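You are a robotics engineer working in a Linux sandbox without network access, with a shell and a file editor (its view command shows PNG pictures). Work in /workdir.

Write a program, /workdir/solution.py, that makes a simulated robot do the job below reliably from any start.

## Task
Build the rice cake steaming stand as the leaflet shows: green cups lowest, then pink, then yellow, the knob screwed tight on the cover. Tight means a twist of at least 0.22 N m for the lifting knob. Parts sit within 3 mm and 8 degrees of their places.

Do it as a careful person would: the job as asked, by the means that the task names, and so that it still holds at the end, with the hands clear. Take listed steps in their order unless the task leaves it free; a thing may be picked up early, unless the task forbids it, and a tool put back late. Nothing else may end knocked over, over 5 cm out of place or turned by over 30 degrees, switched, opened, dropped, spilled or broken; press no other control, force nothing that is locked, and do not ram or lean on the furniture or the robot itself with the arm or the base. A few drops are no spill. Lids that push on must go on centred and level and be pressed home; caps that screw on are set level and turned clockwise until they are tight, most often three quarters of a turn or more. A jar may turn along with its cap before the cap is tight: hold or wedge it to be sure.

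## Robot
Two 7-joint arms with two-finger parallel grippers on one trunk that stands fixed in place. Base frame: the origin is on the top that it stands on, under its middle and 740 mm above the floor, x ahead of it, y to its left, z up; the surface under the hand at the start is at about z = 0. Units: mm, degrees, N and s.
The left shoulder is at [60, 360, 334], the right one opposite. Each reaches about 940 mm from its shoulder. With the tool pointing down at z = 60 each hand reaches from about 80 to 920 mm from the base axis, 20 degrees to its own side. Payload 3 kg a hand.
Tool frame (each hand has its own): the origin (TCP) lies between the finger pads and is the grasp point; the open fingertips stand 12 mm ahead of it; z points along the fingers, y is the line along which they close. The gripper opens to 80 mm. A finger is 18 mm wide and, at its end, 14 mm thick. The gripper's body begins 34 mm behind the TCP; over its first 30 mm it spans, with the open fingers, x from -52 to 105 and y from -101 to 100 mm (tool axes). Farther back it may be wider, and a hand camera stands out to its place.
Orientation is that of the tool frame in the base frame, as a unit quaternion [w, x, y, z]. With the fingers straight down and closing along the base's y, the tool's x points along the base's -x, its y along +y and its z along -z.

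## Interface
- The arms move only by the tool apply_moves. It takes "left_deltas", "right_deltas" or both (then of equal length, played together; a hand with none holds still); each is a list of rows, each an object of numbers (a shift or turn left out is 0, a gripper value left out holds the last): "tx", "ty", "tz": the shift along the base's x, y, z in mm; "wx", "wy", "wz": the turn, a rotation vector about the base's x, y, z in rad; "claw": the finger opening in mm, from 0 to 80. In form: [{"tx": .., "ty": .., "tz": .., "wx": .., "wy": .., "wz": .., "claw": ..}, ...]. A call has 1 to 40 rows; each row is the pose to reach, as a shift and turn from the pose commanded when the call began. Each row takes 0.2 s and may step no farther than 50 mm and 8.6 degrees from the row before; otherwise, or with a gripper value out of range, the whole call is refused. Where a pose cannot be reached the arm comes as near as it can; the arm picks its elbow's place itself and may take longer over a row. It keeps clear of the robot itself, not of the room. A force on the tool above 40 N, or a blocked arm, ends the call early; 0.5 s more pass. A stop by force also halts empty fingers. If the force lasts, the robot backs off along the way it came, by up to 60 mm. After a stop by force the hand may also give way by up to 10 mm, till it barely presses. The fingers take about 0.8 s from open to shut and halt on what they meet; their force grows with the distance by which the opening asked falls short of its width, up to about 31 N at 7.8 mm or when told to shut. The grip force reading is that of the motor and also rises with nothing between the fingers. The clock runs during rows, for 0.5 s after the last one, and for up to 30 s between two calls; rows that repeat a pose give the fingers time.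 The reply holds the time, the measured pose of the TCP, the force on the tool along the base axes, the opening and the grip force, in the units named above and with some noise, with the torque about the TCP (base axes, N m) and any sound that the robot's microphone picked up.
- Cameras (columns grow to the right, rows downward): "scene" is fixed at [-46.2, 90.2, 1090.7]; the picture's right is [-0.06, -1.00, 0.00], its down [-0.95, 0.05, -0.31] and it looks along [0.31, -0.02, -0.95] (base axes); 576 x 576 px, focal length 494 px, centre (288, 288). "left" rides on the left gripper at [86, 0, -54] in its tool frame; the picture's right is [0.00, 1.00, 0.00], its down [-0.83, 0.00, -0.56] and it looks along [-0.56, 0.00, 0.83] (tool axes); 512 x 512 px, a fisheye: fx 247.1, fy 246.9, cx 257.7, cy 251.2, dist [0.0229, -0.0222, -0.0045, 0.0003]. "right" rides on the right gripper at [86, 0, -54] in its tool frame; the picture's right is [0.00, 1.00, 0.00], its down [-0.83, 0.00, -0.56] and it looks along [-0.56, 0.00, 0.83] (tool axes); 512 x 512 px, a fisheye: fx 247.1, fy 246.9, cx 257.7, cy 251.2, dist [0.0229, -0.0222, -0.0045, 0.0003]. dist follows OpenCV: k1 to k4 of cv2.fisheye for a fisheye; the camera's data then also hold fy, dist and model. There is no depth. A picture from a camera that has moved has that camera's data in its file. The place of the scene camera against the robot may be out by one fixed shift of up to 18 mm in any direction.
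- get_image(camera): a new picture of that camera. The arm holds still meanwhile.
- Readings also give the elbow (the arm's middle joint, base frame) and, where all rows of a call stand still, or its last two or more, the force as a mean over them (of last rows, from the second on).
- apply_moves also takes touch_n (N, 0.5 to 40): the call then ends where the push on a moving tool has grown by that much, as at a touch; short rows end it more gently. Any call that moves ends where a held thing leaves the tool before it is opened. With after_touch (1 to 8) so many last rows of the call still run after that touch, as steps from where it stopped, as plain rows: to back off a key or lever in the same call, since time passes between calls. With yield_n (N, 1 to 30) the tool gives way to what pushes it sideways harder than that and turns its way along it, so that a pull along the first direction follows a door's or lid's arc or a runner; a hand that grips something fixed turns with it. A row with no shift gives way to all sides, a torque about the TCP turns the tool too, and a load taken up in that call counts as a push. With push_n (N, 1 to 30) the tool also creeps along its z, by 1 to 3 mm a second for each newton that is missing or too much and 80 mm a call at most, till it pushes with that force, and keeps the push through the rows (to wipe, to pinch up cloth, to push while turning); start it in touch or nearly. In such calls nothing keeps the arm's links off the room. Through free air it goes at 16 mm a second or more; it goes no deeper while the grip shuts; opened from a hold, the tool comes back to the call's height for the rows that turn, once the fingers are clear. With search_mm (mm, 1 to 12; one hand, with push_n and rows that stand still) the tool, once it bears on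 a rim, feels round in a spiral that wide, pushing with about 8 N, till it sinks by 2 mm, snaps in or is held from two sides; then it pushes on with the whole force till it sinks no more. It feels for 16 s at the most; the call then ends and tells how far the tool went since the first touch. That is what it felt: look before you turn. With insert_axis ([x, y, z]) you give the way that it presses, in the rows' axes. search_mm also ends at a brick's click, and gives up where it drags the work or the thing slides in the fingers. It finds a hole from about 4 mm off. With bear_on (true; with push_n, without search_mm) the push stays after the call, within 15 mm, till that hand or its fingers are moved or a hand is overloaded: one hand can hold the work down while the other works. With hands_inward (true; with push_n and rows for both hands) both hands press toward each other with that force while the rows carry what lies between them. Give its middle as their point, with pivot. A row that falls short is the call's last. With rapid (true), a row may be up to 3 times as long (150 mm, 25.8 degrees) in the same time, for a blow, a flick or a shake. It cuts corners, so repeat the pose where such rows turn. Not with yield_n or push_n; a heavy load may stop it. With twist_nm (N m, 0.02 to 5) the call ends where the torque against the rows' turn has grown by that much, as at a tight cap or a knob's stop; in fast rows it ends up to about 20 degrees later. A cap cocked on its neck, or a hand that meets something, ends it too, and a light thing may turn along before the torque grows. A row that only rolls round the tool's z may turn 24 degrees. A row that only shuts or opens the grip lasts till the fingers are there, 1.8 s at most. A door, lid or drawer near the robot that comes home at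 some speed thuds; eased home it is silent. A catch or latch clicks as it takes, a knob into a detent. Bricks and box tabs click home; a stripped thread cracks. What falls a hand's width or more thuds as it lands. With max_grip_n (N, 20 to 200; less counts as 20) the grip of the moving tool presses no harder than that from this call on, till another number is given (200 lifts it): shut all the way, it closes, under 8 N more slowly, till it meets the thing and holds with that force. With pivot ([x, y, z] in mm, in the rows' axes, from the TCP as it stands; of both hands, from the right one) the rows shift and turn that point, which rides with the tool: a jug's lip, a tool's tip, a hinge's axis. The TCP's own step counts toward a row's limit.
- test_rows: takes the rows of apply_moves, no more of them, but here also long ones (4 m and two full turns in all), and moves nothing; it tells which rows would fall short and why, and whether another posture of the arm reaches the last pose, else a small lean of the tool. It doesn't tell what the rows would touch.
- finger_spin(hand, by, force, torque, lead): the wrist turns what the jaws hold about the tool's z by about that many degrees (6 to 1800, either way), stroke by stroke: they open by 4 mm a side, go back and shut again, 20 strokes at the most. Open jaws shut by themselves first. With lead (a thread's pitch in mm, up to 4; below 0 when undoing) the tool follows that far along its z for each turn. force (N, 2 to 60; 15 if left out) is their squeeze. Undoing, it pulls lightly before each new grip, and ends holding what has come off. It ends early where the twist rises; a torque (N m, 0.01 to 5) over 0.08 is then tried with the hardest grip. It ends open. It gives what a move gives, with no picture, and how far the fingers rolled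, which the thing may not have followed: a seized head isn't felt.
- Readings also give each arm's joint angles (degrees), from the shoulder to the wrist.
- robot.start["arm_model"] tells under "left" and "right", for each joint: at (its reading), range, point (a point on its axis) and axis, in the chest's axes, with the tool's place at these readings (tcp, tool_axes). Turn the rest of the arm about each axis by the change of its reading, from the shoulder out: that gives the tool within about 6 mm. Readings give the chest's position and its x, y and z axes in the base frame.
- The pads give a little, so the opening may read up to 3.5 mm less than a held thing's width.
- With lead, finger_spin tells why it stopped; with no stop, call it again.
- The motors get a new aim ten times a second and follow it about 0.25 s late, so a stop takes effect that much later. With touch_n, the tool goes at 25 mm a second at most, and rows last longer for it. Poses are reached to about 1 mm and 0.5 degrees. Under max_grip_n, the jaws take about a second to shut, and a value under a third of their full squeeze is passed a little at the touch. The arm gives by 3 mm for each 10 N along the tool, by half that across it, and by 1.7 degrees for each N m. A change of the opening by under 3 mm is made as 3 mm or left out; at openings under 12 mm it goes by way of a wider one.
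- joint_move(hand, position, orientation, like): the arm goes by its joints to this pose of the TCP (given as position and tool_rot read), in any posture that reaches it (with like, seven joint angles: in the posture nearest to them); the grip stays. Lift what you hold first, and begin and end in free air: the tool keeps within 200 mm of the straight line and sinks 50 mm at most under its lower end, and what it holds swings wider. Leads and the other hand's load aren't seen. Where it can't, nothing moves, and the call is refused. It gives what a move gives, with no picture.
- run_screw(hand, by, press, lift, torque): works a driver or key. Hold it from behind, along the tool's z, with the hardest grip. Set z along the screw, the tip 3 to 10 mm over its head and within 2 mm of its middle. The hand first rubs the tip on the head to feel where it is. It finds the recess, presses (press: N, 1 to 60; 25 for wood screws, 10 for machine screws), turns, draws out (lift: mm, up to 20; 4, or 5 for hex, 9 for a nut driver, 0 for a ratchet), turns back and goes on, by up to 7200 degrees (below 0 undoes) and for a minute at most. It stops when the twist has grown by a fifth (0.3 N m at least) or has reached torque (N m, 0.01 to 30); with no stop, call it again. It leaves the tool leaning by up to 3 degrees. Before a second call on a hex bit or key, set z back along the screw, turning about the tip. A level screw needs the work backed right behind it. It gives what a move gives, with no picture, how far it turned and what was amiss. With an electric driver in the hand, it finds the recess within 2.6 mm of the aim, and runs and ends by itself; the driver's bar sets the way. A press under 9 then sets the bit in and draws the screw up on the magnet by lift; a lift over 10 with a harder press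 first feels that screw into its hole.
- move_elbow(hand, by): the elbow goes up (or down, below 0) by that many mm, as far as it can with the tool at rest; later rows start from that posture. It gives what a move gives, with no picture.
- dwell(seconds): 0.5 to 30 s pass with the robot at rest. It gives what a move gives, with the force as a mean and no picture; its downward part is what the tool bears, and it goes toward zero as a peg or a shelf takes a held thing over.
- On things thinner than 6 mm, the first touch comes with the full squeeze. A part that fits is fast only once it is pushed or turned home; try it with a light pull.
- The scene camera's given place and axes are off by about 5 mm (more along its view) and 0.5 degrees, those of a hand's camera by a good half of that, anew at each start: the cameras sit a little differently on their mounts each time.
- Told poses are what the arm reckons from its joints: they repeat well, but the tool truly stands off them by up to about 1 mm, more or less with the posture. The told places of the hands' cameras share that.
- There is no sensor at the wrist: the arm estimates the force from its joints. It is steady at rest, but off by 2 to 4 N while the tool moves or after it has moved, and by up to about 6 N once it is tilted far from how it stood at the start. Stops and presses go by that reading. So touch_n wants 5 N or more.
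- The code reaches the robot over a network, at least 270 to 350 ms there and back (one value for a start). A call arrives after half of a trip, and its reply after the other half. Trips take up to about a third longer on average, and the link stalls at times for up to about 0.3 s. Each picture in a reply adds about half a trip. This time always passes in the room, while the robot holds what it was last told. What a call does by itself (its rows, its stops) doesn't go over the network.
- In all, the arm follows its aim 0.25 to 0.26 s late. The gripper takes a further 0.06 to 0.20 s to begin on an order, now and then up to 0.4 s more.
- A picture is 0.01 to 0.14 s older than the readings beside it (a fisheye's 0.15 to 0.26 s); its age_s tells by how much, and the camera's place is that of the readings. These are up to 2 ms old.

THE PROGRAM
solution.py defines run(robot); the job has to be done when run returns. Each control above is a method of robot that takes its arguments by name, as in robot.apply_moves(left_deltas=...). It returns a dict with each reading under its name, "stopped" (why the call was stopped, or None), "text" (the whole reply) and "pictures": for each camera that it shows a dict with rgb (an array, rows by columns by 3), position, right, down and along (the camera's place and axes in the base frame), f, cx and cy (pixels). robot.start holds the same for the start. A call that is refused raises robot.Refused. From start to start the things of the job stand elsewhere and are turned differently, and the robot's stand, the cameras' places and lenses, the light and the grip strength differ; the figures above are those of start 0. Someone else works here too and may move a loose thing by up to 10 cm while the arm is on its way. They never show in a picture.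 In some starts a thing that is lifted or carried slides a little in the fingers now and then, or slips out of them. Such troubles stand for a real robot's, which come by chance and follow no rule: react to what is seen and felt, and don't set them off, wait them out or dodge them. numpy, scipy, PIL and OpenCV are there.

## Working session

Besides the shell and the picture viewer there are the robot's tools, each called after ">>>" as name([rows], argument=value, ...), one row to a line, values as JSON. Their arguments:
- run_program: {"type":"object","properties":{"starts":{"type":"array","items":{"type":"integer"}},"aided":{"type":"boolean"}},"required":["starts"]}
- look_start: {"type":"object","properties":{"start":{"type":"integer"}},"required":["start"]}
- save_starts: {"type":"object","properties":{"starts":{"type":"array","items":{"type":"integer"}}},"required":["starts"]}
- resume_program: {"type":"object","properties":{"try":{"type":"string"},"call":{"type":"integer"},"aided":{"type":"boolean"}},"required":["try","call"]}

Start 0 reads:
clock: 0.0
left_position: [547.4, 169.0, 325.0]
left_tool_rot: [-0.001, 0.001, 1.0, 0.0]
left_wrist_force: [0.0, 0.0, 0.0]
left_wrist_torque: [0.0, 0.0, 0.0]
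left_finger_gap: 80.1
left_finger_force: 0.0
left_joint angles: [16.9, -3.6, 4.4, 123.9, 0.3, 59.8, 21.1]
left_elbow: [117.9, 336.0, 654.9]
right_position: [474.8, -237.1, 356.8]
right_tool_rot: [0.0, 0.0, 1.0, 0.001]
right_wrist_force: [0.0, 0.0, 0.0]
right_wrist_torque: [0.0, 0.0, 0.0]
right_finger_gap: 80.1
right_finger_force: 0.0
right_joint angles: [5.2, -21.5, 10.4, 137.1, 4.3, 64.1, 13.0]
right_elbow: [19.0, -349.0, 658.1]
chest position: [-0.0, 0.1, 333.8]
chest axes: [[1.0, 0.0, 0.0], [0.0, 1.0, 0.0], [0.0, 0.0, 1.0]]
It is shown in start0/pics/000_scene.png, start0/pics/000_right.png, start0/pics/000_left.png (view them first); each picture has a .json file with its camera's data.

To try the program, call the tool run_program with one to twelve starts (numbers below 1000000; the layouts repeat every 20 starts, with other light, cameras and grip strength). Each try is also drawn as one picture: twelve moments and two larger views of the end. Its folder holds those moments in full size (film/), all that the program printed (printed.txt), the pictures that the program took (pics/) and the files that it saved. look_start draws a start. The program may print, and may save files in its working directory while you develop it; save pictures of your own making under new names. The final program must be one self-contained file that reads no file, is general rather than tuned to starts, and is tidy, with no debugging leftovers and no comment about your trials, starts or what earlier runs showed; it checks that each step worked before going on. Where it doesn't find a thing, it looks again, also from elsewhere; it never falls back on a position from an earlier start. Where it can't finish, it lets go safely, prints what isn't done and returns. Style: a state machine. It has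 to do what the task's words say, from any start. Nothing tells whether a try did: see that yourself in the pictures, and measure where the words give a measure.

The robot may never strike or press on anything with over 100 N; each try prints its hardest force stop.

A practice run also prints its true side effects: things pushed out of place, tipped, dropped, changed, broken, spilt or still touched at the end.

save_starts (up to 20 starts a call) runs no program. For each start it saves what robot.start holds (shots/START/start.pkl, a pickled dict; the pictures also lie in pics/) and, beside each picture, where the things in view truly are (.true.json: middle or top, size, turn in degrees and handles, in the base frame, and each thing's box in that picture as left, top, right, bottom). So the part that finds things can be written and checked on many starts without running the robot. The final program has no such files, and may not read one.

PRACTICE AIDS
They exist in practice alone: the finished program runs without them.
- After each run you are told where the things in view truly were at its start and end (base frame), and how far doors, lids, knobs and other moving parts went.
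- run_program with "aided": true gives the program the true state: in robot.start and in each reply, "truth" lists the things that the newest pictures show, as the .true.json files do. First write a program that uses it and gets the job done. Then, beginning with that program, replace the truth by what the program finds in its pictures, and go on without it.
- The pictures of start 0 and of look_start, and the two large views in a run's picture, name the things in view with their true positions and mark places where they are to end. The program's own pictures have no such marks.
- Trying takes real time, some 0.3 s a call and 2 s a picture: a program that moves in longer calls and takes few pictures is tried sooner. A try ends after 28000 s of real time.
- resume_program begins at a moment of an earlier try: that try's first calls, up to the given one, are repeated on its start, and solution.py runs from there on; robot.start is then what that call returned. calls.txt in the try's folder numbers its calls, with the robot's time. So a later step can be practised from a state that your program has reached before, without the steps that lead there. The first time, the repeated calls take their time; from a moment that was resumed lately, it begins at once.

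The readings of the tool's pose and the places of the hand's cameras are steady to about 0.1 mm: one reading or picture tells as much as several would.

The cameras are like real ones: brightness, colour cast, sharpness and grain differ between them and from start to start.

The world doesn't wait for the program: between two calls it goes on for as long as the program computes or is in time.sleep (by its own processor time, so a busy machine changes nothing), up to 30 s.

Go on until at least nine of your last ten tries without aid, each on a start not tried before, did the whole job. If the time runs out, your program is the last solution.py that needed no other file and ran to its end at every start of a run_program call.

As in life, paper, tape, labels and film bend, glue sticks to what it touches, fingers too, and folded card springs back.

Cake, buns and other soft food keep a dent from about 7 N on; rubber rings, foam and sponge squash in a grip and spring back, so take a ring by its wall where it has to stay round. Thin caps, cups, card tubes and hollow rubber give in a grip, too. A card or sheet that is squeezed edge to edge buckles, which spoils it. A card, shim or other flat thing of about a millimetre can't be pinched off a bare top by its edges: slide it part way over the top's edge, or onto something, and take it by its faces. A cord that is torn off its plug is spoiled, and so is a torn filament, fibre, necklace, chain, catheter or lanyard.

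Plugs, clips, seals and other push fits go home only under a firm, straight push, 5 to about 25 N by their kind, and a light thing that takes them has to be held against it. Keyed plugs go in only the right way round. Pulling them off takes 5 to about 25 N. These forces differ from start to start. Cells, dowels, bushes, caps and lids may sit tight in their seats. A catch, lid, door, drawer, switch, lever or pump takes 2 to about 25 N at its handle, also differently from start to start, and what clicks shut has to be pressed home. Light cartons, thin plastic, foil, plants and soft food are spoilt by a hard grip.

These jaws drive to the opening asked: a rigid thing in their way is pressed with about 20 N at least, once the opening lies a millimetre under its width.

```bash
cd /workdir && ls -laR . | head -50 && cat start0/pics/*.json && nproc && free -g && python3 -c "import cv2, scipy, numpy; print(cv2.__version__, scipy.__version__, numpy.__version__)"; python3 --version
```

```text
.:
total 16
drwxr-xr-x  4 agent agent 4096 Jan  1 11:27 .
drwxr-xr-x 22 root  root  4096 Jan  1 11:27 ..
drwxr-xr-x  2 agent agent 4096 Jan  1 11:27 pics
drwxr-xr-x  3 agent agent 4096 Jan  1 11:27 start0

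./pics:
total 8
drwxr-xr-x 2 agent agent 4096 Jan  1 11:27 .
drwxr-xr-x 4 agent agent 4096 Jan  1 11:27 ..

./start0:
total 12
drwxr-xr-x 3 agent agent 4096 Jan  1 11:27 .
drwxr-xr-x 4 agent agent 4096 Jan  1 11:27 ..
drwxr-xr-x 2 agent agent 4096 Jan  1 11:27 pics

./start0/pics:
total 1204
drwxr-xr-x 2 agent agent   4096 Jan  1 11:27 .
drwxr-xr-x 3 agent agent   4096 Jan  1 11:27 ..
-rw-r--r-- 1 agent agent    268 Jan  1  1970 000_left.json
-rw-r--r-- 1 agent agent 345579 Jan  1  1970 000_left.png
-rw-r--r-- 1 agent agent    264 Jan  1  1970 000_right.json
-rw-r--r-- 1 agent agent 424564 Jan  1  1970 000_right.png
-rw-r--r-- 1 agent agent    196 Jan  1  1970 000_scene.json
-rw-r--r-- 1 agent agent 435915 Jan  1  1970 000_scene.png
{"position": [460.1, 168.8, 379.4], "right": [0.0008, 1.0, 0.002], "down": [0.8275, -0.0017, 0.5615], "along": [0.5615, 0.0012, -0.8275], "f": 247.1, "cx": 257.7, "cy": 251.2, "fy": 246.9, "dist": [0.0229, -0.0222, -0.0045, 0.0003], "model": "fisheye", "age_s": 0.206}{"position": [389.0, -237.3, 411.0], "right": [0.0, 1.0, 0.0025], "down": [0.827, -0.0014, 0.5623], "along": [0.5623, 0.002, -0.827], "f": 247.1, "cx": 257.7, "cy": 251.2, "fy": 246.9, "dist": [0.0229, -0.0222, -0.0045, 0.0003], "model": "fisheye", "age_s": 0.238}{"position": [-46.2, 90.2, 1090.7], "right": [-0.0558, -0.9984, 0.0], "down": [-0.9506, 0.0531, -0.3057], "along": [0.3053, -0.0171, -0.9521], "f": 493.7, "cx": 288.0, "cy": 288.0, "age_s": 0.076}2
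               total        used        free      shared  buff/cache   available
Mem:               3           0           3           0           0           3
Swap:              0           0           0
4.12.0 1.16.1 2.3.5
Python 3.13.15
```

View /workdir/start0/pics/000_scene.png

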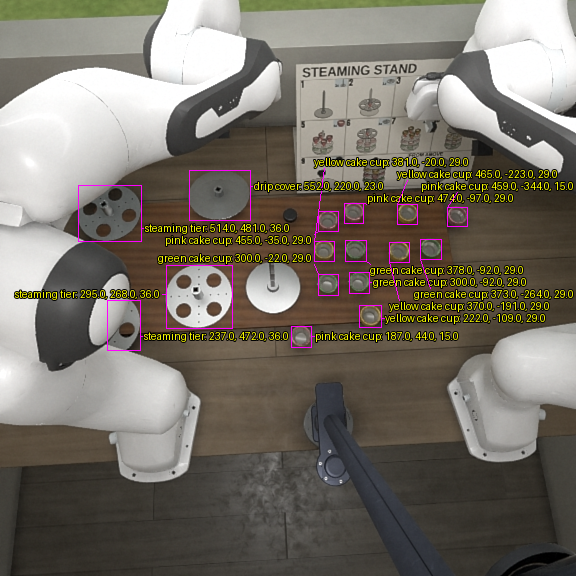

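View /workdir/start0/pics/000_right.png

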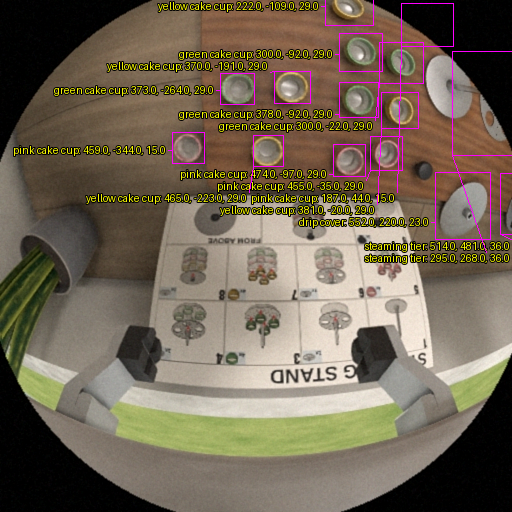

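View /workdir/start0/pics/000_left.png

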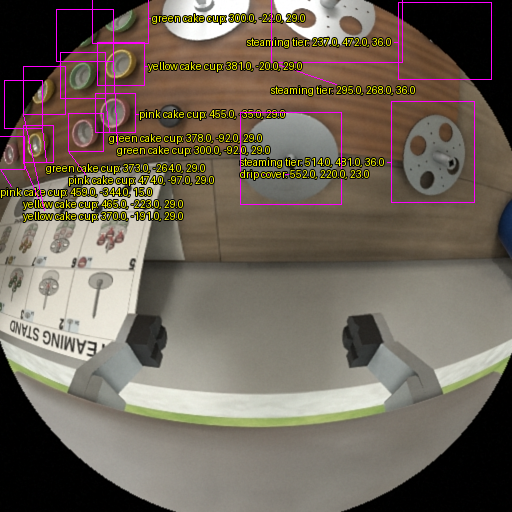

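>>> save_starts(starts=[0,1,2,3,4,5,6,7,8,9,10,11,12,13,14,15,16,17,18,19])

```text
shots/0: start.pkl, pics/000_scene.true.json, pics/000_right.true.json, pics/000_left.true.json
shots/1: start.pkl, pics/000_scene.true.json, pics/000_right.true.json, pics/000_left.true.json
shots/2: start.pkl, pics/000_scene.true.json, pics/000_right.true.json, pics/000_left.true.json
shots/3: start.pkl, pics/000_scene.true.json, pics/000_right.true.json, pics/000_left.true.json
shots/4: start.pkl, pics/000_scene.true.json, pics/000_right.true.json, pics/000_left.true.json
shots/5: start.pkl, pics/000_scene.true.json, pics/000_right.true.json, pics/000_left.true.json
shots/6: start.pkl, pics/000_scene.true.json, pics/000_right.true.json, pics/000_left.true.json
shots/7: start.pkl, pics/000_scene.true.json, pics/000_right.true.json, pics/000_left.true.json
shots/8: start.pkl, pics/000_scene.true.json, pics/000_right.true.json, pics/000_left.true.json
shots/9: start.pkl, pics/000_scene.true.json, pics/000_right.true.json, pics/000_left.true.json
shots/10: start.pkl, pics/000_scene.true.json, pics/000_right.true.json, pics/000_left.true.json
shots/11: start.pkl, pics/000_scene.true.json, pics/000_right.true.json, pics/000_left.true.json
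shots/12: start.pkl, pics/000_scene.true.json, pics/000_right.true.json, pics/000_left.true.json
shots/13: start.pkl, pics/000_scene.true.json, pics/000_right.true.json, pics/000_left.true.json
shots/14: start.pkl, pics/000_scene.true.json, pics/000_right.true.json, pics/000_left.true.json
shots/15: start.pkl, pics/000_scene.true.json, pics/000_right.true.json, pics/000_left.true.json
shots/16: start.pkl, pics/000_scene.true.json, pics/000_right.true.json, pics/000_left.true.json
shots/17: start.pkl, pics/000_scene.true.json, pics/000_right.true.json, pics/000_left.true.json
shots/18: start.pkl, pics/000_scene.true.json, pics/000_right.true.json, pics/000_left.true.json
shots/19: start.pkl, pics/000_scene.true.json, pics/000_right.true.json, pics/000_left.true.json
```

```bash
cd /workdir && ls shots/0 shots/0/pics && python3 -c "
import json
d=json.load(open('shots/0/pics/000_scene.true.json'))
print(type(d))
for t in (d if isinstance(d,list) else d.items()): print(t)
"; python3 -c "
import pickle
s=pickle.load(open('/workdir/shots/0/start.pkl','rb'))
for k,v in s.items():
    if k=='pictures':
        for c,p in v.items(): print(c,{a:(b if a!='rgb' else b.shape) for a,b in p.items()})
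    else: print(k,repr(v))
"
```

```text
shots/0:
pics
start.pkl

shots/0/pics:
000_left.json
000_left.png
000_left.true.json
000_right.json
000_right.png
000_right.true.json
000_scene.json
000_scene.png
000_scene.true.json
<class 'dict'>
('time_s', 0.0)
('things', [{'name': 'steaming tier', 'centre': [237.0, 472.0, 36.0], 'size': [146.0, 146.0, 44.0], 'yaw': 118.0, 'tilt': 0, 'foot_top_z': [14.0, 58.0], 'box': [107, 300, 140, 350]}, {'name': 'green cake cup', 'centre': [378.0, -92.0, 29.0], 'size': [44.0, 42.0, 30.0], 'yaw': -105.0, 'tilt': 0, 'foot_top_z': [14.0, 44.0], 'box': [345, 240, 366, 261]}, {'name': 'green cake cup', 'centre': [300.0, -92.0, 29.0], 'size': [44.0, 42.0, 30.0], 'yaw': -91.0, 'tilt': 0, 'foot_top_z': [14.0, 44.0], 'box': [349, 272, 369, 293]}, {'name': 'green cake cup', 'centre': [373.0, -264.0, 29.0], 'size': [44.0, 42.0, 30.0], 'yaw': -146.0, 'tilt': 0, 'foot_top_z': [14.0, 44.0], 'box': [420, 239, 441, 259]}, {'name': 'green cake cup', 'centre': [300.0, -22.0, 29.0], 'size': [44.0, 42.0, 30.0], 'yaw': -12.0, 'tilt': 0, 'foot_top_z': [14.0, 44.0], 'box': [318, 274, 338, 295]}, {'name': 'steaming tier', 'centre': [514.0, 481.0, 36.0], 'size': [146.0, 146.0, 44.0], 'yaw': 32.0, 'tilt': 0, 'foot_top_z': [14.0, 58.0], 'box': [78, 185, 141, 241]}, {'name': 'pink cake cup', 'centre': [455.0, -35.0, 29.0], 'size': [44.0, 42.0, 30.0], 'yaw': -90.0, 'tilt': 0, 'foot_top_z': [14.0, 44.0], 'box': [318, 211, 338, 231]}, {'name': 'pink cake cup', 'centre': [187.0, 44.0, 15.0], 'size': [44.0, 42.0, 30.0], 'yaw': -175.0, 'tilt': 0, 'foot_top_z': [0.0, 30.0], 'box': [291, 326, 311, 347]}, {'name': 'pink cake cup', 'centre': [474.0, -97.0, 29.0], 'size': [44.0, 42.0, 30.0], 'yaw': 84.0, 'tilt': 0, 'foot_top_z': [14.0, 44.0], 'box': [344, 203, 363, 223]}, {'name':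 'pink cake cup', 'centre': [459.0, -344.0, 15.0], 'size': [44.0, 42.0, 30.0], 'yaw': 64.0, 'tilt': 0, 'foot_top_z': [0.0, 30.0], 'box': [447, 207, 467, 226]}, {'name': 'steaming tier', 'centre': [295.0, 268.0, 36.0], 'size': [146.0, 146.0, 44.0], 'yaw': -90.0, 'tilt': 0, 'foot_top_z': [14.0, 58.0], 'box': [166, 265, 232, 328]}, {'name': 'yellow cake cup', 'centre': [222.0, -109.0, 29.0], 'size': [44.0, 42.0, 30.0], 'yaw': 70.0, 'tilt': 0, 'foot_top_z': [14.0, 44.0], 'box': [359, 305, 381, 327]}, {'name': 'yellow cake cup', 'centre': [465.0, -223.0, 29.0], 'size': [44.0, 42.0, 30.0], 'yaw': -60.0, 'tilt': 0, 'foot_top_z': [14.0, 44.0], 'box': [397, 204, 417, 224]}, {'name': 'yellow cake cup', 'centre': [381.0, -20.0, 29.0], 'size': [44.0, 42.0, 30.0], 'yaw': 43.0, 'tilt': 0, 'foot_top_z': [14.0, 44.0], 'box': [314, 241, 334, 261]}, {'name': 'yellow cake cup', 'centre': [370.0, -191.0, 29.0], 'size': [44.0, 42.0, 30.0], 'yaw': -90.0, 'tilt': 0, 'foot_top_z': [14.0, 44.0], 'box': [389, 242, 409, 262]}, {'name': 'drip cover', 'centre': [552.0, 220.0, 23.0], 'size': [146.0, 146.0, 22.0], 'yaw': -30.0, 'tilt': 9, 'foot_top_z': [-4.0, 49.0], 'box': [189, 170, 250, 220]}])
stopped None
text 'clock: 0.0\nleft_position: [547.4, 169.0, 325.0]\nleft_tool_rot: [-0.001, 0.001, 1.0, 0.0]\nleft_wrist_force: [0.0, 0.0, 0.0]\nleft_wrist_torque: [0.0, 0.0, 0.0]\nleft_finger_gap: 80.1\nleft_finger_force: 0.0\nleft_joint angles: [16.9, -3.6, 4.4, 123.9, 0.3, 59.8, 21.1]\nleft_elbow: [117.9, 336.0, 654.9]\nright_position: [474.8, -237.1, 356.8]\nright_tool_rot: [0.0, 0.0, 1.0, 0.001]\nright_wrist_force: [0.0, 0.0, 0.0]\nright_wrist_torque: [0.0, 0.0, 0.0]\nright_finger_gap: 80.1\nright_finger_force: 0.0\nright_joint angles: [5.2, -21.5, 10.4, 137.1, 4.3, 64.1, 13.0]\nright_elbow: [19.0, -349.0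, 658.1]\nchest position: [-0.0, 0.1, 333.8]\nchest axes: [[1.0, 0.0, 0.0], [0.0, 1.0, 0.0], [0.0, 0.0, 1.0]]'
clock 0.0
left_position [547.4, 169.0, 325.0]
left_tool_rot [-0.001, 0.001, 1.0, 0.0]
left_wrist_force [0.0, 0.0, 0.0]
left_wrist_torque [0.0, 0.0, 0.0]
left_finger_gap 80.1
left_finger_force 0.0
left_joint angles [16.9, -3.6, 4.4, 123.9, 0.3, 59.8, 21.1]
left_elbow [117.9, 336.0, 654.9]
right_position [474.8, -237.1, 356.8]
right_tool_rot [0.0, 0.0, 1.0, 0.001]
right_wrist_force [0.0, 0.0, 0.0]
right_wrist_torque [0.0, 0.0, 0.0]
right_finger_gap 80.1
right_finger_force 0.0
right_joint angles [5.2, -21.5, 10.4, 137.1, 4.3, 64.1, 13.0]
right_elbow [19.0, -349.0, 658.1]
chest position [-0.0, 0.1, 333.8]
chest axes [[1.0, 0.0, 0.0], [0.0, 1.0, 0.0], [0.0, 0.0, 1.0]]
scene {'position': array([ -46.2,   90.2, 1090.7]), 'right': array([-0.0558, -0.9984,  0.    ]), 'down': array([-0.9506,  0.0531, -0.3057]), 'along': array([ 0.3053, -0.0171, -0.9521]), 'f': 493.7, 'cx': 288.0, 'cy': 288.0, 'age_s': 0.076, 'rgb': (576, 576, 3)}
right {'position': array([ 389. , -237.3,  411. ]), 'right': array([0.    , 1.    , 0.0025]), 'down': array([ 0.827 , -0.0014,  0.5623]), 'along': array([ 0.5623,  0.002 , -0.827 ]), 'f': 247.1, 'cx': 257.7, 'cy': 251.2, 'fy': 246.9, 'dist': array([ 0.0229, -0.0222, -0.0045,  0.0003]), 'model': 'fisheye', 'age_s': 0.238, 'rgb': (512, 512, 3)}
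left {'position': array([460.1, 168.8, 379.4]), 'right': array([8.e-04, 1.e+00, 2.e-03]), 'down': array([ 0.8275, -0.0017,  0.5615]), 'along': array([ 0.5615,  0.0012, -0.8275]), 'f': 247.1, 'cx': 257.7, 'cy': 251.2, 'fy': 246.9, 'dist': array([ 0.0229, -0.0222, -0.0045,  0.0003]), 'model': 'fisheye', 'age_s': 0.206, 'rgb': (512, 512, 3)}
arm_model {'left': {'at': [16.92, -3.62, 4.43, 123.9, 0.32, 59.8, 21.11], 'range': [[-164.0, 164.0], [-99.0, 99.0], [-164.0, 164.0], [6.0, 174.0], [-164.0, 164.0], [-33.0, 179.0], [-209.0, 119.0]], 'point': [[60.0, 360.0, 0.0], [60.0, 360.0, 0.0], [40.9, 365.8, 315.4], [117.6, 335.8, 320.6], [465.4, 200.6, 198.2], [465.4, 200.6, 198.2], [547.3, 168.8, 91.0]], 'axis': [[0.0, 0.0, -1.0], [0.2911, 0.9567, 0.0], [0.0604, -0.0184, -0.998], [0.3639, 0.9314, 0.0049], [-0.8052, 0.3119, 0.5043], [0.3613, 0.9325, 0.0], [0.0014, -0.0005, 1.0]], 'slides': [False, False, False, False, False, False, False], 'tcp': [547.2, 168.9, -9.0], 'tool_axes': [[-1.0, 0.0011, 0.0014], [0.0011, 1.0, 0.0005], [-0.0014, 0.0005, -1.0]]}, 'right': {'at': [5.18, -21.46, 10.37, 137.11, 4.28, 64.09, 12.99], 'range': [[-164.0, 164.0], [-99.0, 99.0], [-164.0, 164.0], [6.0, 174.0], [-164.0, 164.0], [-33.0, 179.0], [-209.0, 119.0]], 'point': [[60.0, -360.0, 0.0], [60.0, -360.0, 0.0], [-55.1, -370.4, 294.1], [18.7, -348.8, 323.8], [388.9, -257.1, 230.1], [388.9, -257.1, 230.1], [474.7, -237.2, 123.1]], 'axis': [[0.0, 0.0, 1.0], [-0.0903, 0.9959, 0.0], [-0.3644, -0.033, 0.9307], [-0.2556, 0.9645, -0.0658], [0.8764, 0.2024, -0.4369], [-0.2245, 0.9745, 0.0012], [-0.0002, 0.0012, -1.0]], 'slides': [False, False, False, False, False, False, False], 'tcp': [474.7, -237.1, 23.1], 'tool_axes': [[-1.0, 0.0003, 0.0002], [0.0003, 1.0, 0.0012], [-0.0002, 0.0012, -1.0]]}}
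```

```bash
cd /workdir && python3 -c "
from PIL import Image
for k in range(0,20,4):
    W=Image.new('RGB',(1152,1152))
    for i in range(4):
        W.paste(Image.open(f'shots/{k+i}/pics/000_scene.png'),((i%2)*576,(i//2)*576))
    W.save(f'/tmp/m{k}.png')
"
```

```text
(no output)
```

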